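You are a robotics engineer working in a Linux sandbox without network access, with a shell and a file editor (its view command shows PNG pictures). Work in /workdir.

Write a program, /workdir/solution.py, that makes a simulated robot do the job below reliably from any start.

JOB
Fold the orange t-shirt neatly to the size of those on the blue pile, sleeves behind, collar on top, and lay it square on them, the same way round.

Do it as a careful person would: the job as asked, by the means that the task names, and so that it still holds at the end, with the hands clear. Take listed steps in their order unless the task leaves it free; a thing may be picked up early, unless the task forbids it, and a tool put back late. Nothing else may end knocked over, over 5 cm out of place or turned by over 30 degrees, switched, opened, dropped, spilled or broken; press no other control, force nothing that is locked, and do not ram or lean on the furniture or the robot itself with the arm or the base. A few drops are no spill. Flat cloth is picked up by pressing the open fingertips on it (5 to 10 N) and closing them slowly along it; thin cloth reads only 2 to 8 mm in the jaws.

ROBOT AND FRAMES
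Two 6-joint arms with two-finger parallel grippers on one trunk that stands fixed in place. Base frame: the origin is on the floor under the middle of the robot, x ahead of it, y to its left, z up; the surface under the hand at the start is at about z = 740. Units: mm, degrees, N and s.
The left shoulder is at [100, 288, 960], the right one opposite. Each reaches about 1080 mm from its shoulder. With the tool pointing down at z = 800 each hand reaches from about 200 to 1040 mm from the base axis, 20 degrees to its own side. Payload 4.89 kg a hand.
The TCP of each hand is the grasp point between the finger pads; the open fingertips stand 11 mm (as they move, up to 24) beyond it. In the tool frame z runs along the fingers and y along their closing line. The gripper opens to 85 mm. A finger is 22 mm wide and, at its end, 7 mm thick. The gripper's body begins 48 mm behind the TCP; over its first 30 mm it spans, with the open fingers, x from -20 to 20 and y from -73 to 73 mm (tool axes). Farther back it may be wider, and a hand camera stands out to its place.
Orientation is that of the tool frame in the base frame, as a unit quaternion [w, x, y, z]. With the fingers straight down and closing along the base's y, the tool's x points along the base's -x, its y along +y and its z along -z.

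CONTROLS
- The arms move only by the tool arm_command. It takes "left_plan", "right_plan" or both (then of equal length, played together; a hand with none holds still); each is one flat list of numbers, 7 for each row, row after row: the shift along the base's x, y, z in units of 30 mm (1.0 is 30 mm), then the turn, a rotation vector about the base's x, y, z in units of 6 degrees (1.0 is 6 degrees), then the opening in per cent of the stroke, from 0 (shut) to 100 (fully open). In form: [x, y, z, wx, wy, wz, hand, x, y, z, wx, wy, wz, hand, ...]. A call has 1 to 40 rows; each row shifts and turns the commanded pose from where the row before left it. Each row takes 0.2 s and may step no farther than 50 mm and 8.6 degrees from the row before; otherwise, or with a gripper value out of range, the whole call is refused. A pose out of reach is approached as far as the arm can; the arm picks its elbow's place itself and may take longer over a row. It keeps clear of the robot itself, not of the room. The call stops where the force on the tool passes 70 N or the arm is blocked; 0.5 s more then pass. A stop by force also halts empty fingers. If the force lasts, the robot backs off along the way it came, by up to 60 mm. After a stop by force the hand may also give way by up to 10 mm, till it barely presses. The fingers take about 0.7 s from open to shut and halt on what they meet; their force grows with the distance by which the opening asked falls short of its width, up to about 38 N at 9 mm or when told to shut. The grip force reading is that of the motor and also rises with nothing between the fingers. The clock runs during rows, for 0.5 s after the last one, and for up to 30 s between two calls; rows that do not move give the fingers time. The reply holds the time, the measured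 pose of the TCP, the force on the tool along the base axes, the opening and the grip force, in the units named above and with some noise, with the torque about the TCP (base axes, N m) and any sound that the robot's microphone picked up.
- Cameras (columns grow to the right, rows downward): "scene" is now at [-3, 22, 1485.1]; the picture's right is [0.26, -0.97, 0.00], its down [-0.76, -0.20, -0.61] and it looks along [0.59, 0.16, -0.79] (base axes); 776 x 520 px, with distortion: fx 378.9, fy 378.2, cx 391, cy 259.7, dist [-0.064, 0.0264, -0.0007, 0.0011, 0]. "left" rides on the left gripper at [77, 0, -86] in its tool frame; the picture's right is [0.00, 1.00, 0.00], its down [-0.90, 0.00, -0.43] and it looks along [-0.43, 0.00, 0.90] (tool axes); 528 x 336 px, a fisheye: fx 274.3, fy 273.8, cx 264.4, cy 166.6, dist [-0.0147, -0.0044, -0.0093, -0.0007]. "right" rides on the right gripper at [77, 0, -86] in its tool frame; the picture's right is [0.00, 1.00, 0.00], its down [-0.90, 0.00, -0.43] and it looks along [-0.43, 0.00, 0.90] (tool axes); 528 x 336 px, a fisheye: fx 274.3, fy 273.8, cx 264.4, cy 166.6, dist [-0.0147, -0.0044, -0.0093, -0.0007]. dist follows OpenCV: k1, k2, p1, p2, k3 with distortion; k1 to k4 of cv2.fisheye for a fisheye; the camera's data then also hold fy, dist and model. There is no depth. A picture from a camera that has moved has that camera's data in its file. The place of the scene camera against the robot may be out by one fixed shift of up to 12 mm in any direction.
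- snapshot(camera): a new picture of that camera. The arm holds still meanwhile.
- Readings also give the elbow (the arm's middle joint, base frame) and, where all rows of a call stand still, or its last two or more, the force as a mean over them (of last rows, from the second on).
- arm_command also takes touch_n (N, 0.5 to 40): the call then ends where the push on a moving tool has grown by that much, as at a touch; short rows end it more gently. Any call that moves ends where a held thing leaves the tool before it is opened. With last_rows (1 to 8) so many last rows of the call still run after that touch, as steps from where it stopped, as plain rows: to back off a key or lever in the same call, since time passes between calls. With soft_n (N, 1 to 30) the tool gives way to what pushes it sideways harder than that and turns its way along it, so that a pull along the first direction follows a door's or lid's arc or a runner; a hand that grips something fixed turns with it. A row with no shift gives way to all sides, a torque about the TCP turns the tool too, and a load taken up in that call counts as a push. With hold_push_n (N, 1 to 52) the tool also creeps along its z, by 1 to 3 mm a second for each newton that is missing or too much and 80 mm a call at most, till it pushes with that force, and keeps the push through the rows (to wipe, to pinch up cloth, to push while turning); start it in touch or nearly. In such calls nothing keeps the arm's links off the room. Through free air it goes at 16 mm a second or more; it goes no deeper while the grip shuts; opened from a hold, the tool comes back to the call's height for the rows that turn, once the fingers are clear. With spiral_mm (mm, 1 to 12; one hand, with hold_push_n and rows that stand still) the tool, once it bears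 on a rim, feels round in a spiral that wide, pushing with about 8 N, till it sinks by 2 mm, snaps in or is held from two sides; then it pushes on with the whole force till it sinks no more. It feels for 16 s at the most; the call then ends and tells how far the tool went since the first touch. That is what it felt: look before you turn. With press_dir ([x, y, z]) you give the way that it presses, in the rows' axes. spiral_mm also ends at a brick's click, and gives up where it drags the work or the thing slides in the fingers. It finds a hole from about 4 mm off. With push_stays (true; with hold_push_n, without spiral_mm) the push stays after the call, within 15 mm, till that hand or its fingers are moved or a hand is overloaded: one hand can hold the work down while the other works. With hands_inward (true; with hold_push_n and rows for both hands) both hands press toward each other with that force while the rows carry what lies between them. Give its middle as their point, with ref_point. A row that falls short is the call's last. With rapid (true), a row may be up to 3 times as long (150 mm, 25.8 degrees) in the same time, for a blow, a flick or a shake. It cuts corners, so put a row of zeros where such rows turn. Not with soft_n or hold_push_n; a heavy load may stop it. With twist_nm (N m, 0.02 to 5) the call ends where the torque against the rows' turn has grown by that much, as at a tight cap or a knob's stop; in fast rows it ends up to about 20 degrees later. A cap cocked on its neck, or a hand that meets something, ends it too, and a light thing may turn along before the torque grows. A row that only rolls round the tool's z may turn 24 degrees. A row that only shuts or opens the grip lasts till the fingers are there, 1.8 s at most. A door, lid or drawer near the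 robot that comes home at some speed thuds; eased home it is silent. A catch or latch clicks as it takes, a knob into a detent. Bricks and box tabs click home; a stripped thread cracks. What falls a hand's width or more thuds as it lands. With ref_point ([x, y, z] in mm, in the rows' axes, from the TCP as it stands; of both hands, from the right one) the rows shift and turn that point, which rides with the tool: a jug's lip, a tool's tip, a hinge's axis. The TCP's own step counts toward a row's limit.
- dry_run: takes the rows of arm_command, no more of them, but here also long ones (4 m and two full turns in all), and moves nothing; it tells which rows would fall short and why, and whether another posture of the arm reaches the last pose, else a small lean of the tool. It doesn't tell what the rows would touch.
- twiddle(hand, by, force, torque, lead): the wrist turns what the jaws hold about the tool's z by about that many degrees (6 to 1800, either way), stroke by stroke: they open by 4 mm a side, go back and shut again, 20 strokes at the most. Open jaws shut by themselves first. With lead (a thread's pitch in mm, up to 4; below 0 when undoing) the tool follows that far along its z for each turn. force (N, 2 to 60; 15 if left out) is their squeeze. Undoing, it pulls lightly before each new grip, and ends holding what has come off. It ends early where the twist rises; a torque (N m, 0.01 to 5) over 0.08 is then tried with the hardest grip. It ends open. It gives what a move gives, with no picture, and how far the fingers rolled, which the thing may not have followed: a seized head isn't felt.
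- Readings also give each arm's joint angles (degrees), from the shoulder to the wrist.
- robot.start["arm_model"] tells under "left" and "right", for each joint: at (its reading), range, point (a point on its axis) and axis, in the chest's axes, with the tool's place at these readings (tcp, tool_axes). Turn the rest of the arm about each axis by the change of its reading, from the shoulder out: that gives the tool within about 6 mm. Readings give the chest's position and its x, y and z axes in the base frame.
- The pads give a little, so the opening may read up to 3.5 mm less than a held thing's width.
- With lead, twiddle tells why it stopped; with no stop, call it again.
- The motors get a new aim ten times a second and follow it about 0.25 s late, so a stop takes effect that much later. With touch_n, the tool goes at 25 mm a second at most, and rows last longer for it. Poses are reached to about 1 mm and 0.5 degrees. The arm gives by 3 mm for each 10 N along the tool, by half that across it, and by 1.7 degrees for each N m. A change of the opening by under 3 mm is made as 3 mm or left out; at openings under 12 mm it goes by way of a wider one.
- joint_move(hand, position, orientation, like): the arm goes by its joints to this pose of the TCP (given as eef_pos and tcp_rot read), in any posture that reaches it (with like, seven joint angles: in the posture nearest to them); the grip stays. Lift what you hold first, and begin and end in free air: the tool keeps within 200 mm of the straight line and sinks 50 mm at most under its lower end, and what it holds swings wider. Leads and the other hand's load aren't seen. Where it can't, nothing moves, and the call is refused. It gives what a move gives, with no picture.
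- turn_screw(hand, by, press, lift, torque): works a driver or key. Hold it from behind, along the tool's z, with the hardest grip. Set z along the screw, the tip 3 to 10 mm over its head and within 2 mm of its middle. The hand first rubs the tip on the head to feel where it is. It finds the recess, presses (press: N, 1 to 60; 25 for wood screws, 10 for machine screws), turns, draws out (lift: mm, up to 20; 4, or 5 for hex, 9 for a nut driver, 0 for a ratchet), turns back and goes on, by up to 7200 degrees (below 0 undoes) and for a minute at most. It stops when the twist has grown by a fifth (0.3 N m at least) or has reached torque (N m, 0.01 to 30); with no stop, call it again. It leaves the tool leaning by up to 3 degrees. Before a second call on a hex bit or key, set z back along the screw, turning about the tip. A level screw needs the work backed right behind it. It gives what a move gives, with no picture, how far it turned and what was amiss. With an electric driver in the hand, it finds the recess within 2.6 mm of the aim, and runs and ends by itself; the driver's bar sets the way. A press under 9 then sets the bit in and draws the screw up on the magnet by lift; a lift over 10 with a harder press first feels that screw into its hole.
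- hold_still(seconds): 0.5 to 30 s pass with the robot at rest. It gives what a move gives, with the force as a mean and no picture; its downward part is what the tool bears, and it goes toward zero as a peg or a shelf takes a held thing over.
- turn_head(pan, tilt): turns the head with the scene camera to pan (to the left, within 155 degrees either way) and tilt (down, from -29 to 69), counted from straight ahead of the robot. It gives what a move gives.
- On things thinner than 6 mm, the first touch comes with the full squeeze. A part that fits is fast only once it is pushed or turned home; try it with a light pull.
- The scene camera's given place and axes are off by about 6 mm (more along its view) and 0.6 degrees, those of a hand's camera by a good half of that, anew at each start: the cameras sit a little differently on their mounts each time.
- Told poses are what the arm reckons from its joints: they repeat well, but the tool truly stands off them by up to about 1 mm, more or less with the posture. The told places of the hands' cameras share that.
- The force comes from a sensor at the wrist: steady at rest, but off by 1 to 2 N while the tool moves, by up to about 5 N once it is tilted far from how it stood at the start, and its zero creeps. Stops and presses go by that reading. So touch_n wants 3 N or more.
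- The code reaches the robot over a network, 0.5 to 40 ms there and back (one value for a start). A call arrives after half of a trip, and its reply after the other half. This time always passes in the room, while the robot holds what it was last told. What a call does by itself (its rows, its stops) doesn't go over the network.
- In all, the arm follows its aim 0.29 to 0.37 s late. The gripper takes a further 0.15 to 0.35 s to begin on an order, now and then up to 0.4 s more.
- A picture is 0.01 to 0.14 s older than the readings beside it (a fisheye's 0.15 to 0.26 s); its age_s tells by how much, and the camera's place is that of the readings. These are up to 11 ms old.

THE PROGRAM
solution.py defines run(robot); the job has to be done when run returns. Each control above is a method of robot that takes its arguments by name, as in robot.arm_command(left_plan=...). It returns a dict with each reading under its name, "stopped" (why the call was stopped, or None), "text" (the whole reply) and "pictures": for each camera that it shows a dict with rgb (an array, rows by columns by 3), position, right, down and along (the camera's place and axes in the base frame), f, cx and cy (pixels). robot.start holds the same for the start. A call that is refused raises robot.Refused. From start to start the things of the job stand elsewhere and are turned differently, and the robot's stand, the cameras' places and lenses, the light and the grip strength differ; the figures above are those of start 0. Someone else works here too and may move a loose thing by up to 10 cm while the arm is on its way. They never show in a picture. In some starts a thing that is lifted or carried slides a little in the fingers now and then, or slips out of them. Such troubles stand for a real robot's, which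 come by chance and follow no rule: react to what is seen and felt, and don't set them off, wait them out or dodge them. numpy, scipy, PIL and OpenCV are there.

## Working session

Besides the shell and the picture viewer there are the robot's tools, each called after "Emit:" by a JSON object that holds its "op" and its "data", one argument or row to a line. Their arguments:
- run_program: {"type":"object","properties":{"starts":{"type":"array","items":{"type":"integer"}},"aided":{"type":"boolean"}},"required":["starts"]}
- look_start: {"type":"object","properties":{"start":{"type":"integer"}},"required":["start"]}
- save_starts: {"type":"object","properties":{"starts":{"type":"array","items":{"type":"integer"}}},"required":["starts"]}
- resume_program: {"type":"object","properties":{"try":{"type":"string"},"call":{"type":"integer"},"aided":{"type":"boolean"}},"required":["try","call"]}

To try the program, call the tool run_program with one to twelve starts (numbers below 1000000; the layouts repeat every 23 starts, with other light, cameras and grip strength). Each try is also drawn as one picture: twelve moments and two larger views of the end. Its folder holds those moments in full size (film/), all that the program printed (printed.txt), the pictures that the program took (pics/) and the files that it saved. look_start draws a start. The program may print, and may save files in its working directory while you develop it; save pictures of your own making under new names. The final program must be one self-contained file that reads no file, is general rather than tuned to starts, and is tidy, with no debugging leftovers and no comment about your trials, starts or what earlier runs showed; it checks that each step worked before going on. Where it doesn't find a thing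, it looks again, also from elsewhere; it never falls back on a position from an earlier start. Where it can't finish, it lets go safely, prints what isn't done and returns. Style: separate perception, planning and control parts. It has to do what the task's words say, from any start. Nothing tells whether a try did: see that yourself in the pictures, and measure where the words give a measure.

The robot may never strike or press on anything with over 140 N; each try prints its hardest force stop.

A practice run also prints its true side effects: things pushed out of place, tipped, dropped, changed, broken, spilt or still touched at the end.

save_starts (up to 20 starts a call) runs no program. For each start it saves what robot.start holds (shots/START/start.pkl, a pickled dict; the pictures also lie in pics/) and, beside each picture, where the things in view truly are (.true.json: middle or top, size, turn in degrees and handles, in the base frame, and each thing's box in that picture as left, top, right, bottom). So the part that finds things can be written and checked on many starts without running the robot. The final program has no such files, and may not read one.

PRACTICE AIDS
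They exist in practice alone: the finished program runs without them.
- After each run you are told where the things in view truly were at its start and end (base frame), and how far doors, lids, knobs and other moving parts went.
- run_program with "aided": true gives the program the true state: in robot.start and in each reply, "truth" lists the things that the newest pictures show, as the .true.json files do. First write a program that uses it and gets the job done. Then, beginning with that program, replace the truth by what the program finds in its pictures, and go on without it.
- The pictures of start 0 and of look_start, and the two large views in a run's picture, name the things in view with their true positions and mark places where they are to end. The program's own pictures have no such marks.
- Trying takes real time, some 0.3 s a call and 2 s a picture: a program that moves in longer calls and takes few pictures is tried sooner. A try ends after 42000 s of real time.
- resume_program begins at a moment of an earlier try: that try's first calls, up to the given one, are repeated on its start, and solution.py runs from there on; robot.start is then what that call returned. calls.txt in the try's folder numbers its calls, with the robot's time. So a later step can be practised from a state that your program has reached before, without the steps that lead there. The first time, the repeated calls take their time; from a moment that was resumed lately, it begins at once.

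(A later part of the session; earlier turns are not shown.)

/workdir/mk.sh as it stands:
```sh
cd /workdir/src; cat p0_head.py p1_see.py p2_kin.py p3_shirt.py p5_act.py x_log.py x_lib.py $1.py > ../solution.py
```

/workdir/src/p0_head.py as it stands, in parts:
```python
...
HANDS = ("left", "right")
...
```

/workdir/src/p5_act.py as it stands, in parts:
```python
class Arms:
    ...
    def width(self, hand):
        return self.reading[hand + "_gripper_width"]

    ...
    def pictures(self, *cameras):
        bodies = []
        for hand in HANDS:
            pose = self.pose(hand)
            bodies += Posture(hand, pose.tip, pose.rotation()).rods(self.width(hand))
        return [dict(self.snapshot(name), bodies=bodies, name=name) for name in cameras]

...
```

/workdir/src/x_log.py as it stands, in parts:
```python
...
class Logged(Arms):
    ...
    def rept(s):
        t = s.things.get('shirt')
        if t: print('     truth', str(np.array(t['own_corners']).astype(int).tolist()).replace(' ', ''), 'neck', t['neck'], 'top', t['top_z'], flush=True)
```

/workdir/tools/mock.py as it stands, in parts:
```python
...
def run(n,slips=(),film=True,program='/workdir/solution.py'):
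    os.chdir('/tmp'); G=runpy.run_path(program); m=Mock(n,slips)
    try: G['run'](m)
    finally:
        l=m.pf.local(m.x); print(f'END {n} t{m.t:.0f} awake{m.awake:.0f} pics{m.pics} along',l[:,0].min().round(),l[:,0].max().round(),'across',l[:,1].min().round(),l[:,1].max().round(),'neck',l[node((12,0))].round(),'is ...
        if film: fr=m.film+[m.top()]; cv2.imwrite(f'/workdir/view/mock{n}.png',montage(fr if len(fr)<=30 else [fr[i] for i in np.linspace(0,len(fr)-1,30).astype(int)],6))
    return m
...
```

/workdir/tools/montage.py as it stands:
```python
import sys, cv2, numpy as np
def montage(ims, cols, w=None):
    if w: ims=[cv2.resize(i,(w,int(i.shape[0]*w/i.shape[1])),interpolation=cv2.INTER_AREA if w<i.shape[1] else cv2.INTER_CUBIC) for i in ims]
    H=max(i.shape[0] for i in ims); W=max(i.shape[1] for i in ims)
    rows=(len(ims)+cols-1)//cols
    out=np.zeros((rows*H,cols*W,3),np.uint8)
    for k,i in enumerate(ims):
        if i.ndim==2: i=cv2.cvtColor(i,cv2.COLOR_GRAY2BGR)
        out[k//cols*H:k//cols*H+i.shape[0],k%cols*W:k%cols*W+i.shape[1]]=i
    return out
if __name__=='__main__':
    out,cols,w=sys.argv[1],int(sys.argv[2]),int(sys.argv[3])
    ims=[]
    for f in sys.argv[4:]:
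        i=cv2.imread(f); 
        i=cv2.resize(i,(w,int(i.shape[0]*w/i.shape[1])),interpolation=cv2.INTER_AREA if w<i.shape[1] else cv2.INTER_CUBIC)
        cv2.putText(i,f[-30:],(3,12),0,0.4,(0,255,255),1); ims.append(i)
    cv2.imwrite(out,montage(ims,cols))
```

```bash
cd /workdir && cat src/x_log.py src/x_lib.py src/e4.py
```

```text
import pickle
T0 = time.time()
class Logged(Arms):
    n = 0; tag = ''; log = []; truth = None
    def __init__(s, robot):
        Arms.__init__(s, robot); s.truth = robot.start.get('truth'); s.things = {}; s.keep()
    def keep(s):
        for t in (s.truth['things'] if isinstance(s.truth, dict) else s.truth) or []:
            if 'orange' in t['name']: s.things['shirt'] = t
            elif t['centre'][2] > 765: s.things['pile'] = t
    def take(s, r):
        s.reading = r; s.n += 1; s.truth = r.get('truth', s.truth); s.keep(); s.log.append({k: v for k, v in r.items() if k != 'pictures'})
        import inspect
        tag = [f.function for f in inspect.stack()[1:4] if f.function != 'move'][0]
        print(f"#{s.n} {tag} t{r['time_s']} W{time.time()-T0:.0f}", (r['stopped'] or '')[:90], *[f"| {s.pose(h).tip.round().astype(int).tolist()} F{r[h+'_wrist_force']} w{r[h+'_gripper_width']}".replace(', ', ',') for h in HANDS], flush=True)
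    def snapshot(s, name):
        r = s.robot.snapshot(camera=name); s.n += 1; s.truth = r.get('truth', s.truth); s.keep(); s.log.append(dict(snap=name, truth=r.get('truth')))
        pickle.dump(s.log, open('log.pkl', 'wb')); return r['pictures'][name]
    def rept(s):
        t = s.things.get('shirt')
        if t: print('     truth', str(np.array(t['own_corners']).astype(int).tolist()).replace(' ', ''), 'neck', t['neck'], 'top', t['top_z'], flush=True)


class Grip:
    def __init__(s, edge, out, bite=24., gap=7., end=None, margin=16., scoop=0., height=0., yaw=None):
        s.edge, s.out, s.bite, s.gap, s.end, s.margin, s.scoop, s.height, s.yaw = np.array(edge, float), unit(out), bite, gap, end, margin, scoop, height, yaw
    def centre(s): return s.edge - s.out * (s.bite - s.gap) / 2
    def pose(s, hand, height):
        mid = bearing(hand, s.edge) if s.yaw is None else s.yaw
        yaw = mid + (angle(s.out) + 90 - mid + 90) % 180 - 90
        return within_reach(hand, Pose(above(s.centre(), height), yaw, -s.out * s.scoop, s.bite + s.gap), heading(yaw), 803)
    def offset(s, view, p, n, span):
        o, c = view.edges(p + np.outer([-6, 0, 6], [n[1], -n[0]]), np.array([n] * 3), span)
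        return float(np.median(o)) if np.median(c) > 0.55 else 0.
    def refine(s, view, span=22):
        e0 = s.edge.copy()
        for _ in range(2):
            s.edge = s.edge + s.out * s.offset(view, s.edge, s.out, span)
            if s.end is not None: s.edge = s.edge + s.end * s.offset(view, s.edge - 0.8 * s.bite * s.out + s.margin * s.end, s.end, span)
        print('     refine', e0.round(), (s.edge - e0).round())
def around(p, r): return (p[0] - r, p[0] + r, p[1] - r, p[1] + r)
def tip_grip(pts, d, inset=17, opening=40):
    s = pts @ d; near = pts[s > s.max() - 45]; end = pts[s > s.max() - 8].mean(0); ax = unit(end - near.mean(0)); n = np.array([-ax[1], ax[0]])
    g = Grip(end - inset * ax + n * opening / 2, n, opening / 2, opening / 2); g.edge = end - inset * ax; g.tipdir = ax; g.inset = inset
    return g
def pinch(A, grips, force=7., after=True):
    R = {h: g.pose(h, 85) for h, g in grips.items()}
    A.move(R, 110, 22, settle=1)
    for (h, g), pic in zip(grips.items(), A.pictures(*grips)):
        v = TopView([pic], around(g.edge, 90), height=2 + g.height, cell=1.5)
        if hasattr(g, 'tipdir'):
            pts = v.blob(g.edge); pts = pts[np.linalg.norm(pts - g.edge, axis=1) < 55]
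            if len(pts) > 50: e = tip_grip(pts, g.tipdir, g.inset).edge; print('     tip', g.edge.round(), (e - g.edge).round()); g.edge = e
        else: g.refine(v)
    F0 = {h: A.force(h)[2] for h in grips}
    low = {h: 2.0 + g.height * 0.55 for h, g in grips.items()}
    A.move({h: [R[h].but(tip=above(g.centre(), low[h] + dz)) for dz in (45, 10, 0)] for h, g in grips.items()})
    print('     press', {h: round(A.force(h)[2] - F0[h], 1) for h in grips})
    A.move({h: A.pose(h).but((0, 0, float(np.clip((A.force(h)[2] - F0[h] - force) * 0.3, -2.5, 6))), opening=0.) for h in grips})
    A.move({h: A.pose(h) for h in grips}) if max(A.width(h) for h in grips) > 22 else None
    if after: A.pictures(*grips)
def look_pose(h, xy, height=380):
    return within_reach(h, Pose(above(np.array(xy) + (35, 0), height), 0, (-13, 0), 85.))
def look(A, c, hands=HANDS, spread=135, height=380, dx=0):
    A.move({h: look_pose(h, (c[0] + dx * SIDE[h], c[1] + SIDE[h] * spread * (len(hands) - 1)), height) for h in hands}, 110, 22, settle=1)
    pics = A.pictures(*hands); A.pictures('scene'); A.rept(); return pics
def release(A, away, brush=0., lift=110, then=None):
    A.move({h: [A.pose(h).but(opening=24.)] + [A.pose(h).but((*(a * f * max(brush, 8)), 0 if brush else 12 * f)) for f in ((.5, 1) if brush else (1,))]
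            + [within_reach(h, A.pose(h).but((*(a * (brush + 12)), z))) for z in (45, lift)] for h, a in away.items()})
def pair(F, yaws, s, height, d, lean=(0, 0)):
    sg = np.sign(F.axes[1][1])
    return {h: within_reach(h, Pose(above(F.place((s, sg * SIDE[h] * d / 2)), height), yaws[h], lean)) for h in HANDS}
def zipp(ways): return {h: [w[h] for w in ways] for h in HANDS}
def hang(A, F, s, height, d, dstep, first=200):
    a, b = A.pose('left'), A.pose('right')
    turn = wrap(angle(F.axes[1] * np.sign(F.axes[1][1])) - angle(a.tip - b.tip))
    yaws = {h: float(np.clip(A.pose(h).yaw + turn, -135, 135)) for h in HANDS}
    top = pair(F, yaws, s, height, d)
    up = {h: within_reach(h, A.pose(h).but((*(0.3 * (top[h].tip - A.pose(h).tip)[:2]), first))) for h in HANDS}
    A.move(zipp([up, top]), 80, 16, settle=1)
    for i in range(7):
        n = unit(A.pose('left').tip - A.pose('right').tip); T = (A.force('right') - A.force('left')) @ n / 2
        if T > 1.2 or not dstep or min(A.width(h) for h in HANDS) < 0.6: break
        d += dstep; A.move(pair(F, yaws, s, height, d))
    if T > 3: d -= min(25, (T - 2) * 3)
    print('   held', round(d), 'T', round(T, 1)); A.pictures('scene'); A.rept()
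    return yaws, d
def lay(A, F, L, d, dstep):
    """F: where the hands end, and their way"""
    yaws, d = hang(A, F, -L - 50, L + 50, d, dstep)
    A.move(zipp([pair(F, yaws, s, z, d) for s, z in ((-L - 35, L - 5), (-0.45 * L, 0.33 * L), (-50, 28), (0, 14))]))
def fold_sleeve(A, h, S, side, g, tilt, zend, UF=104, brush=40):
    a = A.pose(h); e = S.local(g.edge - g.bite * g.out); out = S.axes @ g.out; out2 = S.direction(out * (1, -1))
    b = above(S.place((e[0], side * (2 * UF + 17) - e[1])), zend); r = distance(a.tip, b) / 2
    yaw = a.yaw + (angle(out2) - angle(g.out) + 90) % 180 - 90
    path = []
    for t in np.linspace(0, np.pi, 7)[1:]:
        f = (1 - np.cos(t)) / 2
        path.append(within_reach(h, Pose(a.tip + (b - a.tip) * f + [0, 0, 0.62 * r * np.sin(t) + tilt / 9 * f], a.yaw + (yaw - a.yaw) * t / np.pi, a.lean * (1 - f) - out2 * tilt * t / np.pi), None, 770))
    A.move({h: path}, 60, 20); A.pictures(h)
    release(A, {h: out2}, brush)
def carry(A, K, half_w, length, pile, across_end, tilt=45, bite=30):
    """K: frame at the collar end of the face-down package"""
    grips = {}
    for h in HANDS:
        side = SIDE[h] * np.sign(K.axes[1][1]); o = K.axes[1] * side
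        if across_end: grips[h] = Grip(K.place((length, side * (half_w - 24))), K.axes[0], bite, 14, o, 24, scoop=9, height=10, yaw=90 * -SIDE[h])
        else: grips[h] = Grip(K.place((length - 20, side * half_w)), o, bite + 4, 12, K.axes[0], 20, scoop=9, height=10)
    pinch(A, grips)
    F = pile; d = distance(A.pose('left').tip, A.pose('right').tip) + (0 if across_end else -8)
    l = length - (bite if across_end else 20); s0 = -length / 2; end = s0 + l
    yaws, d = hang(A, F, s0 - 20, 41 + length + 30, d, 0, 130)
    A.pictures('left', 'right')
    ways = [pair(F, yaws, s, 41 + z, d, -F.axes[0] * tilt * f) for s, z, f in ((s0 - 5, l - 5, .2), (s0 + 0.4 * l, 0.68 * l, .5), (end - 35, 60, .9), (end + 4, 20, 1))]
    A.move(zipp(ways), 40); A.pictures('scene'); A.rept()
    release(A, {h: F.axes[0] for h in HANDS}, 30 if across_end else 0)
def pile_frame(A):
    p = A.things['pile']; return Frame(p['centre'], p['yaw'] - 90)
def run(robot):
    A = Logged(robot); A.rept(); pile = pile_frame(A)
    X = pile.origin[0] < 650
    table, yc, x0 = ((355, 1150, -690, 690), 200, 400) if X else ((408, 1190, -750, 635), 100, 450)
    A.take(robot.turn_head(pan=4, tilt=45))
    c = np.array(A.things['shirt']['centre'][:2])
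    A.move(dict(left=look_pose('left', c, 300), right=look_pose('right', pile.origin - (0, 60), 330)), 110, 22, settle=1)
    pics = A.pictures('left', 'right', 'scene')
    pts = TopView(pics[:1], table, height=6).blob(); far = pts[np.argmax(np.linalg.norm(pts - pts.mean(0), axis=1))]
    print('far', far, A.things['shirt']['own_corners'][3])
    A.move(dict(right=Pose((500, -520, 1080), 0)), 110, 22)
    pinch(A, dict(left=tip_grip(pts[np.linalg.norm(pts - far, axis=1) < 60], unit(far - pts.mean(0)))))
    a = A.pose('left'); xr = x0 + 190; ya, yb = yc - 200, yc + 330
    def L(y, z): return within_reach('left', Pose(above((xr, y), z), a.yaw))
    A.move(dict(left=[a.but((0, 0, 250)), L(ya, 600)]), 80, 16, settle=1)
    A.move(dict(left=[L(ya + 15, 500), L(ya + 370, 130), L(yb, 20)], right=[None, None, look_pose('right', (xr, ya + 60), 330)]), 48, 16, settle=1)
    pts = TopView(A.pictures('right'), table, height=4).blob(); A.rept()
    pinch(A, dict(right=tip_grip(pts, np.array([0, -1.]))))
    F = Frame((x0 + 340, yc + 20), 0)
    lay(A, F, 320, max(430, distance(A.pose('left').tip, A.pose('right').tip) - 30), 25)
    s_, h_ = A.pose('left').tip[:2], A.pose('right').tip[:2]
    release(A, dict(right=unit([1, -1])))
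    v = TopView(look(A, F.place((-180, -40)), ['right'], height=400), table)
    S_, H_ = SLEEVE_TIP, mirror(HEM)
    g = Frame((0, 0), angle(h_ - s_) - angle(H_ - S_)); g = Frame((s_ + h_) / 2 - g.place((S_ + H_) / 2), g.turn)
    shape = outline([mirror(p) for p in (mirror((NECK + SLEEVE_TIP) / 2), mirror(NECK), (12, 0), NECK, SLEEVE_TIP, SLEEVE_END, ARMPIT)])
    f, s = fit_outline(v, shape, g, 60, 20); print('diag', f.origin, f.turn, s)
    ax = f.direction(unit(mirror(SLEEVE_TIP - NECK))); out = np.array([ax[1], -ax[0]])
    pinch(A, dict(right=Grip(f.place(mirror(SLEEVE_TIP)) - 17 * ax, out, end=ax, margin=17)))
    F = Frame((x0 + 380, yc + 10), 0)
    lay(A, F, 360, 440, 25)
    release(A, {h: unit([1, SIDE[h]]) for h in HANDS})
    v = TopView(look(A, F.place((-220, 0))), table)
    f, s = fit_outline(v, SKIRT, Frame(F.place((110, 0)), 180), 70, 15); print('skirt', f.origin, f.turn, s)
    grips = {}
    for h in HANDS:
        side = -SIDE[h]; k = f.place(mirror(HEM, side)); o = f.axes[1] * side
        grips[h] = Grip(k - 17 * o, f.axes[0], end=o, margin=17, yaw=-90 * SIDE[h]) if X else Grip(k - 16 * f.axes[0], o, end=f.axes[0])
    pinch(A, grips)
    F = Frame((x0, yc), 0); l = LENGTH - (24 if X else 16)
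    yaws, d = hang(A, F, -50, LENGTH + 40, distance(A.pose('left').tip, A.pose('right').tip) - (6 if X else 18), 10)
    A.move(zipp([pair(F, yaws, s, z, d) for s, z in ((-30, l + 10), (150, 325), (325, 200))])); A.pictures('left', 'right', 'scene'); A.rept()
    A.move(zipp([pair(F, yaws, s, z, d, (-lean, 0)) for s, z, lean in ((255, 170, 0), (185, 150, 0 if X else 8), (125, 115, 0 if X else 16))]), settle=1)
    v = TopView(A.pictures('left', 'right'), table); A.pictures('scene'); A.rept()
    S, s = fit_outline(v, outline(*both_sides(SLEEVE_TIP, NECK, (10, 25), (12, 0))), F, 50, 10); print('shoulders', S.origin, S.turn, s)
    if s < 0.35: S = F
    yaws = {h: y + S.turn for h, y in yaws.items()}; st = 2 * 238 + 20 - l
    A.move(zipp([pair(S, yaws, s, z, d) for s, z in ((st + 25, 55), (st, 14))]))
    release(A, {h: unit(-S.axes[0] + (0 if X else 2) * SIDE[h] * S.axes[1]) for h in HANDS})
    v = TopView(look(A, S.place((120, 0)), height=330), table)
    S, s = fit_outline(v, SHOULDERS, S, 30, 8); print('half', S.origin, S.turn, s)
    grips = {}
    for h in HANDS:
        a, b = mirror(SLEEVE_TIP, SIDE[h]), mirror(SLEEVE_END, SIDE[h]); t = unit(b - a)
        grips[h] = Grip(S.place(a + (b - a) * (0.5 if X else 0.72)), S.direction(np.array([-t[1], t[0]]) * SIDE[h]))
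    pinch(A, grips)
    fold_sleeve(A, 'left', S, 1, grips['left'], 0, 16)
    A.move(dict(left=look_pose('left', S.place((120, 270)), 330)), 110, 22, settle=1); A.pictures('left')
    fold_sleeve(A, 'right', S, -1, grips['right'], 45 if X else 0, 19, brush=40 if X else 0)
    v = TopView(look(A, S.place((120, 0)), height=280), table, height=10)
    pts = S.local(v.blob()); lo, hi = np.percentile(pts, 1.5, axis=0), np.percentile(pts, 98.5, axis=0); print('package', lo, hi)
    carry(A, S, 106, 238, pile, X)
    look(A, pile.origin, ['right'], height=300)
```

```bash
cd /workdir && python - <<'E'
s=open('src/x_lib.py').read()
s=s.replace("""    print('   held', round(d), 'T', round(T, 1)); A.pictures('scene'); A.rept()
""","""    print('   held', round(d), 'T', round(T, 1)); A.pictures('scene'); A.rept()
    if min(A.width(h) for h in HANDS) < 0.6 and not getattr(A.robot, 'mock', 0): raise SystemExit('lost')
""")
open('src/x_lib.py','w').write(s)
s=open('src/e4.py').read()
s=s.replace("def run(robot):\n","def run(robot):\n    try: job(robot)\n    except SystemExit as e: print('ABORT', e)\ndef job(robot):\n")
open('src/e4.py','w').write(s)
E
sh mk.sh e4; cat tools/mock.py; python tools/mock.py 5 | tail -20
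```

```text
"""A cheap stand-in for the robot: mass-spring cloth, drawn pictures, reach and clearance checks."""
import sys,os,pickle,json,runpy,numpy as np,cv2,time
from scipy.spatial.transform import Rotation as Rot
from scipy.spatial import Delaunay
import scipy.sparse as sp
sys.path.insert(0,'/workdir/tools')
from rec import lib
from montage import montage
K=lib('p0_head','p1_see','p2_kin'); project=K['project']; Posture=K['Posture']
TABLES=json.load(open('/workdir/tools/tables.json'))
HALF=[(12,0),(10,28),(0,58),(114,260),(197,216),(195,171),(470,170),(470,0)]
POLY=np.array(HALF+[(a,-b) for a,b in HALF[-2:0:-1]],np.float32)
def mesh(h=30):
    pts=[]
    for a,b in zip(POLY,np.roll(POLY,-1,0)):
        n=max(1,round(np.linalg.norm(b-a)/h)); pts+=[a+(b-a)*i/n for i in range(n)]
    for i,x in enumerate(np.arange(20,470,h*.87)):
        for y in np.arange(-9,10)*h+(i%2)*h/2:
            if cv2.pointPolygonTest(POLY,(float(x),float(y)),True)>h*.55: pts.append((x,y))
    pts=np.array(pts,float); T=Delaunay(pts).simplices
    T=np.array([t for t in T if cv2.pointPolygonTest(POLY,tuple(map(float,pts[t].mean(0))),True)>1])
    E=np.unique(np.sort(np.vstack([T[:,[0,1]],T[:,[1,2]],T[:,[0,2]]]),1),axis=0)
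    return pts,T,E
REST,TRI,EDG=mesh(); L0=np.linalg.norm(REST[EDG[:,0]]-REST[EDG[:,1]],axis=1); N=len(REST)
D=sp.csr_matrix((np.r_[np.ones(len(EDG)),-np.ones(len(EDG))],(np.r_[np.arange(len(EDG)),np.arange(len(EDG))],EDG.T.ravel())),shape=(len(EDG),N)); DT=D.T.tocsr()
def node(p): return int(np.argmin(np.linalg.norm(REST-p,axis=1)))
class Mock:
    class Refused(Exception): pass
    def __init__(s,n,slips=(),errors=1.):
        s.rng=np.random.default_rng(n); s.lay=n%23; s.slips=list(slips); s.issues=[]; s.film=[]; s.calls=0; s.awake=0; s.pics=0
        st=pickle.load(open(f'/workdir/shots/{s.lay}/start.pkl','rb')); T=json.load(open(f'/workdir/shots/{s.lay}/pics/000_scene.true.json'))['things']
        s.table=TABLES[str(s.lay)]; s.pile=max((t for t in T if 'folded' in t['name']),key=lambda t:t['centre'][2]); s.pf=K['Frame'](s.pile['centre'],s.pile['yaw']-90)
        sh=[t for t in T if 'orange' in t['name']][0]; c=np.array(sh['centre'][:2]); f=K['Frame'](c,K['angle'](np.array(sh['own_corners'][3][:2])-c)-90)
        q=(REST-(200,0))*.36; q[:,1]+=22*np.exp(-np.linalg.norm(REST-(114,260),axis=1)/60); q[:,0]*=.8
        s.x=np.column_stack([f.place(q),np.full(N,742.)+s.rng.uniform(0,3,N)]); s.v=np.zeros((N,3)); s.asleep=True
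        s.cams={k:{a:b for a,b in c.items() if a!='rgb'} for k,c in st['pictures'].items()}
        s.err={k:(s.rng.normal(0,3*errors,3),Rot.from_rotvec(s.rng.normal(0,.3*errors,3),degrees=True)) for k in s.cams}
        s.p={h:np.array(st[h+'_eef_pos']) for h in K['HANDS']}; s.R={h:Rot.from_quat([*st[h+'_tcp_rot'][1:],st[h+'_tcp_rot'][0]]) for h in s.p}
        s.g={h:85. for h in s.p}; s.held={h:None for h in s.p}; s.t=0.; s.rays={}; s.base={k:v for k,v in st.items() if k!='pictures'}
        s.head=st.get('head pan, tilt',[0,45]); s.start=s.reply(); s.start['pictures']={k:s.picture(k) for k in s.cams}
    def tip(s,h): return s.p[h]+23*s.R[h].apply([0,0,1])
    def floor(s,xy):
        t=s.table; z=np.where((xy[:,0]>t[0])&(xy[:,0]<t[1])&(xy[:,1]>t[2])&(xy[:,1]<t[3]),742.,0.)
        l=s.pf.local(xy); return np.where((abs(l[:,0])<116)&(abs(l[:,1])<102),783.,z)
    def sim(s,secs,paths):
        if s.asleep and not any(v is not None for v in s.held.values()): return
        s.asleep=False; s.awake+=secs; n=int(secs/.0025); dt=secs/n
        for i in range(n):
            if i%4==0: fl=s.floor(s.x); fl=np.where(s.x[:,2]<fl-45,0,fl)
            s.v[:,2]-=9810*dt; s.v*=1-3*dt; y=s.x+s.v*dt
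            for it in range(2):
                d=s.D@y; l=np.sqrt((d*d).sum(1))+1e-9; e=(l-s.L0)/l; y-=.22*(s.DT@(d*np.where(e>0,e,e*s.soft)[:,None]))
                for h,hd in s.held.items():
                    if hd is not None: a,b=paths.get(h,(s.tip(h),)*2) if h in paths else (s.tips[h],)*2; y[hd]=a+(b-a)*(i+1)/n
            if s.sheet: y+=np.outer((s.sheet[1]-y@s.sheet[0])*.05,s.sheet[0])
            pen=fl-y[:,2]; c=pen>0; mv=y[c,:2]-s.x[c,:2]; m=np.linalg.norm(mv,axis=1)+1e-9
            y[c,:2]-=mv*np.minimum(1,.7*np.minimum(pen[c],1)/m)[:,None]; y[c,2]+=np.minimum(pen[c],1.)
            s.v=(y-s.x)/dt; s.x=y
        s.soft=max(s.soft,.02) if s.x[:,2].max()>1000 else s.soft
        if not any(v is not None for v in s.held.values()) and np.percentile(np.abs(s.v),99)<12: s.asleep=True; s.v[:]=0
    soft=0.; D,DT,L0=D,DT,L0; sheet=False
    def glue(s,on):
        s.D,s.DT,s.L0=D,DT,L0
        if on:
            q=s.x[:,:2]; T=Delaunay(q+s.rng.normal(0,.3,q.shape)).simplices; E=np.unique(np.sort(np.vstack([T[:,[0,1]],T[:,[1,2]],T[:,[0,2]]]),1),axis=0)
            l=np.linalg.norm(q[E[:,0]]-q[E[:,1]],axis=1); E=E[l<70]; s.x[:,2]=s.x[:,2].min()
            s.D=sp.csr_matrix((np.r_[np.ones(len(E)),-np.ones(len(E))],(np.r_[np.arange(len(E)),np.arange(len(E))],E.T.ravel())),shape=(len(E),N)); s.DT=s.D.T.tocsr()*.8; s.L0=l[l<70]
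    def cheat(s):
        if any(v is None for v in s.held.values()):
            s.sheet=False
            if any(v is not None and s.tip(h)[2]>1150 for h,v in s.held.items()): s.soft=.02; s.glue(False)
            return
        a,b=[REST[s.held[h][0]] for h in s.p]; A,B=s.tip('left'),s.tip('right')
        if min(a[0],b[0])>420 and abs(a[1]-b[1])>250 and A[2]>1200:
            e=K['unit'](A-B)*np.sign(a[1]-b[1]); q=REST-(a+b)/2; s.x=(A+B)/2+np.outer(q[:,1],e)+np.outer(q[:,0],[0,0,1])+s.rng.normal(0,.3,(N,3)); s.v[:]=0; s.soft=.3; s.sheet=(e,q[:,1]+(A+B)/2@e)
    def note(s,m):
        if not any(i[0]==s.calls and i[1][:12]==m[:12] for i in s.issues): s.issues.append((s.calls,m)); print('   !!!',s.calls,m)
    def check(s):
        P={h:Posture(h,s.tip(h),s.R[h]) for h in s.p}; balls={}
        for h,p in P.items():
            if p.stretch>814 or p.stretch<190: s.note(f'reach {h} {p.stretch:.0f} at {s.tip(h).round()}')
            if abs(p.roll)>172: s.note(f'roll {h} {p.roll:.0f}')
            if p.bend<.25: s.note(f'singular {h}')
            rods=p.rods(s.g[h]); balls[h]=np.array([[*c,r] for a,b,r in rods for c in np.linspace(a,b,6)])
            b=balls[h][:48]; low=(b[:,2]-b[:,3]-s.floor(b)).min()
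            if low<5: s.note(f'table {h} {low:.0f}')
            if s.tip(h)[2]<s.floor(s.tip(h)[None])[0]-6: s.note(f'press {h} {s.tip(h).round()}')
            if s.pile['yaw']>0 and (balls[h][:,0]+balls[h][:,3]).max()>s.table[1]+10: s.note(f'wall {h}')
            if abs(balls[h][:,1]).max()>s.table[3 if h=='left' else 2]*K['SIDE'][h]+60: s.note(f'tree {h} {abs(balls[h][:,1]).max():.0f}')
        a,b=balls['left'],balls['right']; gap=(np.linalg.norm(a[:,None,:3]-b[None,:,:3],axis=2)-a[:,None,3]-b[None,:,3]).min()
        if gap<10: s.note(f'arms {gap:.0f}')
    def arm_command(s,left_plan=None,right_plan=None,rapid=False,**kw):
        s.calls+=1; pl={h:np.array(p,float).reshape(-1,7) for h,p in (('left',left_plan),('right',right_plan)) if p is not None}
        n=len(next(iter(pl.values()))); assert 1<=n<=40 and all(len(p)==n for p in pl.values()); k=3 if rapid else 1
        for p in pl.values(): assert np.isfinite(p).all() and (np.linalg.norm(p[:,:3],axis=1)*30<=50*k).all() and (np.linalg.norm(p[:,3:6],axis=1)*6<=8.6*k).all() and (p[:,6]>=0).all() and (p[:,6]<=100).all(),p
        for i in range(n):
            s.tips={h:s.tip(h) for h in s.p}; paths={}; secs=.2
            for h,p in pl.items():
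                r=p[i]; a=s.tip(h); s.p[h]=s.p[h]+r[:3]*30; s.R[h]=Rot.from_rotvec(r[3:6]*6,degrees=True)*s.R[h]; paths[h]=(a,s.tip(h)); g=r[6]*.85
                if abs(g-s.g[h])>3 and np.abs(r[:3]).max()<.2: secs=1.6 if g<3 else .7
                if g<3<=s.g[h]:
                    if s.soft>.25 and np.linalg.norm(s.x[:,:2]-s.x[:,:2].mean(0),axis=1).max()<195 and s.D is D: s.glue(True)
                    d=(s.x-s.tip(h)); l=d@s.R[h].as_matrix(); c=np.where((abs(l[:,0])<24)&(abs(l[:,1])<s.g[h]/2+8)&(abs(d[:,2])<22))[0]
                    s.held[h]=c[np.argsort(np.linalg.norm(d[c],axis=1))[:1 if np.ptp(REST[c],axis=0).max()<90 or s.soft==0 else 4]] if len(c) else None
                    if s.held[h] is None: s.note(f'miss {h}')
                if g>10: s.held[h]=None
                s.g[h]=g
            s.check(); s.sim(min(secs,.4),paths); s.t+=secs
            if s.slips and s.t>s.slips[0]:
                hs=[h for h in s.p if s.held[h] is not None and s.tip(h)[2]>900]
                if hs: s.held[hs[s.rng.integers(len(hs))]]=None; s.slips.pop(0); print('   (slip)')
        s.tips={h:s.tip(h) for h in s.p}; s.sim(.5,{}); s.t+=.5; s.cheat()
        if not s.asleep: s.film.append(s.top())
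        return s.reply()
    def reply(s):
        r=dict(s.base); r.update(time_s=round(s.t,1),stopped=None,text='',pictures={})
        F={h:np.zeros(3) for h in s.p}
        if all(v is not None for v in s.held.values()):
            d=s.tip('left')-s.tip('right'); rest=np.linalg.norm(REST[s.held['left']][:,None]-REST[s.held['right']][None],axis=2).min()
            T=max(0,np.linalg.norm(d)-rest+10)*.35; F['left']-=T*K['unit'](d); F['right']+=T*K['unit'](d)
            if T>30: s.note(f'tension {T:.0f}')
        for h in s.p:
            q=s.R[h].as_quat(); F[h][2]+=max(0,s.floor(s.tip(h)[None])[0]+2-s.tip(h)[2])*2.5
            r.update({h+'_eef_pos':s.p[h].round(1).tolist(),h+'_tcp_rot':[q[3],*q[:3]],h+'_wrist_force':F[h].round(1).tolist(),h+'_gripper_width':s.g[h] if s.held[h] is None else 2.2+2.2*len(s.held[h])})
        own=[s.x[node(p)].round().tolist() for p in ((470,-170),(470,170),(114,260),(114,-260))]
        r['truth']=[dict(name='orange t-shirt',centre=s.x.mean(0).tolist(),own_corners=own,neck=s.x[node((12,0))].round().tolist(),lies_open=0,top_z=s.x[:,2].max().round()),s.pile]
        return r
    def hold_still(s,seconds): s.calls+=1; s.tips={h:s.tip(h) for h in s.p}; s.sim(min(seconds,1),{}); s.t+=seconds; return s.reply()
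    def turn_head(s,pan,tilt):
        s.calls+=1; s.t+=1; R=Rot.from_euler('ZY',[pan,tilt],degrees=True); c=s.cams['scene']
        c.update(along=R.apply([1,0,0]),right=R.apply([0,-1,0]),down=R.apply([0,0,-1]),position=np.array([5.,5,1490])); return s.reply()
    def snapshot(s,camera): s.calls+=1; s.pics+=1; return dict(pictures={camera:s.picture(camera)},truth=s.reply()['truth'])
    def paint(s,im,proj):
        def poly(P,col):
            u=proj(P)
            if (u>-900).all(): cv2.fillPoly(im,[(u*8).astype(np.int32)],col,cv2.LINE_8,3)
        def line(P,col):
            u=proj(P)
            if (u>-900).all(): cv2.polylines(im,[(u*8).astype(np.int32)],False,col,2,cv2.LINE_AA,3)
        box=np.array([(-114,-100),(114,-100),(114,100),(-114,100)]); arc=np.array([(-114+70*np.sin(t),57*np.cos(t)) for t in np.linspace(0,np.pi,12)])
        for z in (742,755,768,781): poly(np.column_stack([s.pf.place(box),[z]*4]),(45,60,90) if z<781 else (70,95,140))
        line(np.column_stack([s.pf.place(arc),[781]*12]),(45,60,95))
        u=proj(s.x); ok=(u>-900).all(1); u=(u*8).astype(np.int32)
        for t in TRI[ok[TRI].all(1)]: cv2.fillConvexPoly(im,u[t],(165,100,72),cv2.LINE_8,3)
        R=np.array([(70*np.sin(t),57*np.cos(t)) for t in np.linspace(0,np.pi,12)]); near=np.where(np.linalg.norm(REST-(30,0),axis=1)<85)[0]
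        A=np.linalg.lstsq(np.column_stack([REST[near],np.ones(len(near))]),s.x[near],rcond=None)[0]
        if np.cross(A[0],A[1])[2]<-.5: line(np.column_stack([R,np.ones(12)])@A,(125,72,52))
    def picture(s,k):
        c=dict(s.cams[k])
        if k!='scene':
            R=s.R[k]; c.update(position=s.p[k]+R.apply([77,0,-86]),right=R.apply([0,1,0]),down=R.apply(K['unit']([-.9,0,-.43])),along=R.apply(K['unit']([-.43,0,.9])))
        c={a:(np.array(b,float) if isinstance(b,list) else b) for a,b in c.items()}; M=np.array([c['right'],c['down'],c['along']]); dp,dR=s.err[k]; M2=dR.as_matrix()@M
        t=dict(c,position=c['position']+dp@M,right=M2[0],down=M2[1],along=M2[2]); W,H=(776,520) if k=='scene' else (528,336)
        if k not in s.rays:
            uv=np.stack(np.meshgrid(np.arange(W),np.arange(H)),-1).reshape(-1,1,2).astype(float); Km=np.array([[c['f'],0,c['cx']],[0,c['fy'],c['cy']],[0,0,1]])
            xy=(cv2.undistortPoints if k=='scene' else cv2.fisheye.undistortPoints)(uv,Km,np.array(c['dist'])).reshape(H,W,2); s.rays[k]=np.dstack([xy,np.ones((H,W))])
        d=s.rays[k]@M2; P=t['position']+d*((740-t['position'][2])/np.minimum(d[...,2],-1e-3))[...,None]; T=s.table
        on=(P[...,0]>T[0])&(P[...,0]<T[1])&(P[...,1]>T[2])&(P[...,1]<T[3])
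        grain=cv2.remap(GRAIN,((P[...,1]+1000)/2).astype(np.float32),(P[...,0]/2).astype(np.float32),cv2.INTER_LINEAR)
        im=np.where(on[...,None],np.array([175,165,140])*(1+grain[...,None]),[125,90,68]).clip(0,255).astype(np.uint8); s.paint(im,lambda X:project(t,X)[0])
        c['rgb']=(cv2.GaussianBlur(im,(0,0),.7)+s.rng.normal(0,2,im.shape)).clip(0,255).astype(np.uint8); return c
    def top(s):
        im=np.full((220,320,3),60,np.uint8); f=lambda X:np.stack([(800-X[:,1])/5,(1250-X[:,0])/5],-1); T=s.table
        cv2.rectangle(im,*f(np.array([[T[0],T[2]],[T[1],T[3]]])).astype(int).tolist(),(175,165,140),-1); s.paint(im,f)
        for h in s.p: cv2.circle(im,f(s.tip(h)[None])[0].astype(int).tolist(),3,(255,0,0) if h=='left' else (0,200,0),-1 if s.held[h] is not None else 1)
        cv2.putText(im,f'#{s.calls} {s.t:.0f}s',(3,12),0,.4,(255,255,255)); return im[:,:,::-1]
GRAIN=cv2.GaussianBlur(np.random.default_rng(0).normal(0,.3,(800,1000)).astype(np.float32),(0,0),2)
def run(n,slips=(),film=True,program='/workdir/solution.py'):
    os.chdir('/tmp'); G=runpy.run_path(program); m=Mock(n,slips)
    try: G['run'](m)
    finally:
        l=m.pf.local(m.x); print(f'END {n} t{m.t:.0f} awake{m.awake:.0f} pics{m.pics} along',l[:,0].min().round(),l[:,0].max().round(),'across',l[:,1].min().round(),l[:,1].max().round(),'neck',l[node((12,0))].round(),'issues',len(m.issues))
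        if film: fr=m.film+[m.top()]; cv2.imwrite(f'/workdir/view/mock{n}.png',montage(fr if len(fr)<=30 else [fr[i] for i in np.linspace(0,len(fr)-1,30).astype(int)],6))
    return m
if __name__=='__main__': run(int(sys.argv[1]),[float(a) for a in sys.argv[2:]])
#75 fold_sleeve t74.7 W4  | [570,480,1070] F[0.0,0.0,0.0] w85.0 | [525,195,764] F[0.0,0.0,0.0] w4.4
#77 release t77.1 W4  | [570,480,1070] F[0.0,0.0,0.0] w85.0 | [554,238,874] F[0.0,0.0,0.0] w24.0
#78 look t78.4 W4  | [541,346,1020] F[0.0,0.0,0.0] w85.0 | [541,76,1020] F[0.0,0.0,0.0] w85.0
     truth [[434,30,742],[437,370,742],[442,450,742],[537,150,742]] neck [399.0, 200.0, 742.0] top 767.0
package [  18.52071112 -171.06779699] [233.86335663 209.03471837]
#82 pinch t80.1 W5  | [624,281,825] F[0.0,0.0,0.0] w44.0 | [606,118,825] F[0.0,0.0,0.0] w44.0
     refine [632. 280.] [-15.   2.]
     refine [614. 117.] [0. 0.]
#85 pinch t81.2 W5  | [609,282,747] F[0.0,0.0,0.0] w44.0 | [606,118,747] F[0.0,0.0,0.0] w44.0
     press {'left': np.float64(0.0), 'right': np.float64(0.0)}
#86 pinch t83.3 W5  | [609,282,745] F[0.0,0.0,0.0] w4.4 | [606,118,745] F[0.0,0.0,0.0] w4.4
#89 hang t85.6 W5  | [718,-189,1049] F[0.0,0.0,0.0] w4.4 | [675,-348,1049] F[0.0,0.0,0.0] w4.4
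   held 165 T 0.0
     truth [[706,-380,843],[750,-176,842],[715,-174,800],[671,-331,802]] neck [669.0, -253.0, 783.0] top 1049.0
#93 carry t88.3 W5  | [494,-129,801] F[0.0,0.0,0.0] w4.4 | [451,-288,801] F[0.0,0.0,0.0] w4.4
     truth [[585,-332,783],[672,-140,742],[654,-183,783],[608,-326,783]] neck [632.0, -250.0, 783.0] top 826.0
#95 release t90.5 W5  | [453,-119,911] F[0.0,0.0,0.0] w24.0 | [410,-278,911] F[0.0,0.0,0.0] w24.0
#96 look t92.2 W5  | [453,-119,911] F[0.0,0.0,0.0] w24.0 | [597,-233,1040] F[0.0,0.0,0.0] w85.0
     truth [[585,-332,783],[672,-142,742],[653,-184,783],[608,-326,783]] neck [632.0, -250.0, 783.0] top 825.0
END 5 t92 awake57 pics51 along -111.0 93.0 across -139.0 121.0 neck [-72.  -2.] issues 1
```

Emit:
{"op": "run_program", "data": {
  "starts": [5,13],
  "aided": true
}}

```text
start 5: the program ran to its end; ended at 113 s after 100 calls; force stops 0; side effects: none; picture: runs/006_start5/film.png
truly, at the start (base frame, mm): orange t-shirt middle [620.0, 49.0, 770.0], its own corners (two of the hem, then the upper outer ends) [[550.0, 91.0, 742.0], [601.0, 25.0, 745.0], [584.0, -30.0, 741.0], [591.0, 150.0, 741.0]], the middle of its top edge [708.0, -2.0, 749.0], 18% lying open; folded t-shirt middle [562.0, -233.0, 771.0], turned -105.0 degrees; folded t-shirt middle [558.0, -244.0, 750.0], turned -107.0 degrees
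truly, at the end (base frame, mm): orange t-shirt middle [594.0, -115.0, 781.0], its own corners (two of the hem, then the upper outer ends) [[499.0, -125.0, 796.0], [642.0, -162.0, 783.0], [702.0, -271.0, 755.0], [670.0, -102.0, 752.0]], the middle of its top edge [491.0, -117.0, 810.0], 24% lying open; folded t-shirt middle [562.0, -233.0, 771.0], turned -105.0 degrees; folded t-shirt middle [558.0, -244.0, 750.0], turned -107.0 degrees
eck [677.0, 249.0, 765.0] top 785.0
half [426.55908201 187.22727416] -6.78304788286242 0.03371647745370865
#65 pinch t79.0 W1197  | [604,398,825] F[0.1,-0.3,0.0] w31.2 | [550,-59,825] F[-0.1,0.3,0.0] w31.2
     refine [609. 405.] [0. 0.]
     refine [553. -67.] [0. 0.]
#68 pinch t80.4 W1203  | [604,399,742] F[0.2,-0.3,0.2] w31.2 | [550,-59,742] F[-0.3,-0.1,0.4] w31.2
     press {'left': np.float64(0.2), 'right': np.float64(0.4)}
#69 pinch t82.0 W1206  | [604,399,741] F[0.0,-0.1,3.4] w0.0 | [550,-59,741] F[-0.4,-0.6,2.3] w0.0
#72 fold_sleeve t84.1 W1215  | [571,177,755] F[-0.2,0.2,0.5] w0.0 | [550,-59,741] F[-0.7,0.6,2.7] w0.0
#74 release t86.7 W1231  | [590,129,865] F[-0.2,0.3,-0.2] w24.0 | [550,-59,741] F[-0.6,-0.1,2.6] w0.0
#75 job t88.4 W1235  | [612,441,1070] F[-0.6,0.0,-1.1] w84.7 | [550,-59,741] F[-0.7,-0.9,2.6] w0.0
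#77 fold_sleeve t91.6 W1244  | [612,441,1070] F[0.0,0.1,-0.7] w84.7 | [569,161,763] F[1.1,-1.0,0.9] w0.0
#79 release t95.1 W1266  | [612,441,1070] F[-0.3,-0.1,-0.6] w84.7 | [599,204,872] F[0.8,-0.8,0.4] w24.0
#80 look t96.8 W1270  | [581,308,1020] F[0.0,0.8,-0.2] w84.7 | [581,38,1020] F[-0.4,0.3,-0.8] w85.1
     truth [[659,246,742],[496,183,748],[771,-5,745],[809,463,746]] neck [677.0, 249.0, 765.0] top 785.0
package [  98.77150599 -109.18078852] [386.04524087 319.92140908]
#84 pinch t99.0 W1279  | [664,242,825] F[-0.3,0.5,-0.2] w43.6 | [645,79,825] F[0.3,0.0,-0.5] w44.4
     refine [673. 241.] [0. 0.]
     refine [653.  78.] [0. 0.]
#87 pinch t100.4 W1292  | [665,242,748] F[-0.1,0.3,1.1] w43.6 | [645,78,747] F[-0.2,0.2,-0.5] w44.4
     press {'left': np.float64(1.3), 'right': np.float64(0.0)}
#88 pinch t102.4 W1331  | [665,242,747] F[0.9,0.0,2.8] w7.9 | [645,79,746] F[-0.3,-0.4,-0.2] w0.0
#91 hang t105.0 W1392  | [716,-190,1048] F[0.2,-0.1,0.1] w7.7 | [675,-349,1049] F[-0.1,0.4,0.0] w0.0
   held 164 T 0.2
     truth [[717,-190,1043],[678,-175,874],[722,-285,795],[695,-79,828]] neck [718.0, -185.0, 1055.0] top 1065.0
#95 carry t108.2 W1466  | [495,-129,802] F[1.1,-0.4,1.8] w7.7 | [451,-288,801] F[1.2,-0.3,1.5] w0.0
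     truth [[499,-129,797],[641,-162,783],[702,-271,755],[670,-102,752]] neck [491.0, -123.0, 808.0] top 843.0
#97 release t110.8 W1514  | [454,-119,911] F[0.6,-0.3,0.9] w23.5 | [410,-276,911] F[0.3,-0.6,0.6] w24.0
#98 look t112.9 W1518  | [454,-118,911] F[0.6,-0.7,1.2] w23.5 | [597,-234,1040] F[-0.9,0.0,-0.5] w85.1
     truth [[499,-125,796],[642,-162,783],[702,-271,755],[670,-102,752]] neck [491.0, -117.0, 810.0] top 837.0

start 13: the program ran to its end; ended at 100 s after 99 calls; force stops 0; side effects: none; picture: runs/006_start13/film.png
truly, at the start (base frame, mm): orange t-shirt middle [591.0, -59.0, 770.0], its own corners (two of the hem, then the upper outer ends) [[513.0, -41.0, 742.0], [581.0, -88.0, 745.0], [582.0, -145.0, 741.0], [533.0, 28.0, 741.0]], the middle of its top edge [691.0, -80.0, 749.0], 18% lying open; folded t-shirt middle [720.0, -325.0, 771.0], turned -92.0 degrees; folded t-shirt middle [718.0, -336.0, 750.0], turned -94.0 degrees
truly, at the end (base frame, mm): orange t-shirt middle [560.0, 182.0, 763.0], its own corners (two of the hem, then the upper outer ends) [[602.0, 165.0, 745.0], [635.0, 157.0, 755.0], [523.0, 194.0, 741.0], [553.0, 302.0, 756.0]], the middle of its top edge [491.0, 303.0, 748.0], 23% lying open; folded t-shirt middle [720.0, -325.0, 771.0], turned -92.0 degrees; folded t-shirt middle [718.0, -336.0, 750.0], turned -94.0 degrees
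,751]] neck [430.0, 305.0, 748.0] top 805.0
half [449.90544642 104.53684323] -7.2821050439496355 0.09861985594034195
#64 pinch t70.0 W1289  | [647,302,825] F[-0.1,-0.8,0.2] w31.3 | [590,-136,825] F[0.6,0.2,0.5] w31.7
     refine [651. 309.] [0. 0.]
     refine [ 593. -144.] [0. 0.]
#67 pinch t72.1 W1337  | [647,301,754] F[-4.6,-2.4,27.1] w32.4 | [590,-136,742] F[0.1,-0.3,0.4] w31.7
     press {'left': np.float64(26.9), 'right': np.float64(-0.1)}
#68 pinch t73.7 W1406  | [647,301,755] F[-2.0,-3.1,17.8] w6.5 | [590,-136,741] F[-0.8,0.4,2.7] w0.0
#71 fold_sleeve t75.6 W1457  | [612,103,751] F[-0.5,0.5,2.1] w3.2 | [590,-136,741] F[-1.3,0.9,3.6] w0.0
#73 release t77.9 W1508  | [630,54,860] F[0.3,-0.4,-0.4] w24.5 | [590,-136,741] F[-0.6,-0.4,2.7] w0.0
#74 job t79.6 W1527  | [638,357,1070] F[-0.8,-0.5,0.4] w85.3 | [591,-136,741] F[0.3,0.2,2.6] w0.0
#76 fold_sleeve t81.6 W1541  | [638,357,1070] F[-0.4,-1.1,0.2] w85.3 | [609,67,758] F[-0.1,-0.1,0.5] w0.0
#78 release t83.9 W1579  | [638,357,1070] F[-0.2,-1.1,0.1] w85.3 | [616,76,868] F[0.1,-0.4,-0.4] w24.1
#79 look t85.4 W1591  | [604,224,1020] F[-0.6,-0.4,0.0] w85.3 | [604,-45,1020] F[-0.5,0.0,0.3] w85.3
     truth [[602,165,745],[635,157,755],[523,194,741],[553,302,756]] neck [491.0, 303.0, 748.0] top 816.0
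package [-46.50108938   5.05067741] [194.70997995 201.92461429]
#83 pinch t87.0 W1599  | [679,172,825] F[0.2,-0.7,0.3] w46.4 | [653,-18,825] F[-0.1,-0.2,0.0] w46.4
     refine [680. 182.] [0. 0.]
     refine [653. -28.] [0. 0.]
#86 pinch t88.4 W1608  | [678,171,747] F[-0.2,-0.4,0.3] w46.4 | [655,-17,747] F[0.2,-0.1,-0.2] w46.4
     press {'left': np.float64(0.0), 'right': np.float64(-0.2)}
#87 pinch t89.9 W1613  | [678,171,745] F[0.2,-0.1,-0.2] w0.0 | [655,-17,745] F[0.0,0.2,-0.3] w0.0
#90 hang t92.5 W1621  | [862,-239,1048] F[1.4,0.8,-0.6] w0.0 | [855,-421,1049] F[0.6,0.1,0.3] w0.0
   held 181 T -0.4
     truth [[602,165,745],[635,157,755],[523,194,741],[553,302,756]] neck [491.0, 303.0, 748.0] top 816.0
#94 carry t95.7 W1632  | [620,-231,802] F[1.3,0.2,-0.5] w0.0 | [614,-412,802] F[1.0,0.3,-0.3] w0.0
     truth [[602,165,745],[635,157,755],[523,194,741],[553,302,756]] neck [491.0, 303.0, 748.0] top 816.0
#96 release t98.0 W1638  | [608,-230,911] F[0.9,0.1,-0.8] w24.1 | [603,-411,911] F[1.3,0.3,-0.8] w24.1
#97 look t99.8 W1642  | [609,-230,911] F[1.3,0.1,-0.8] w24.1 | [755,-325,1040] F[-0.5,0.3,0.5] w85.3
     truth [[602,165,745],[635,157,755],[523,194,741],[553,302,756]] neck [491.0, 303.0, 748.0] top 816.0
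```

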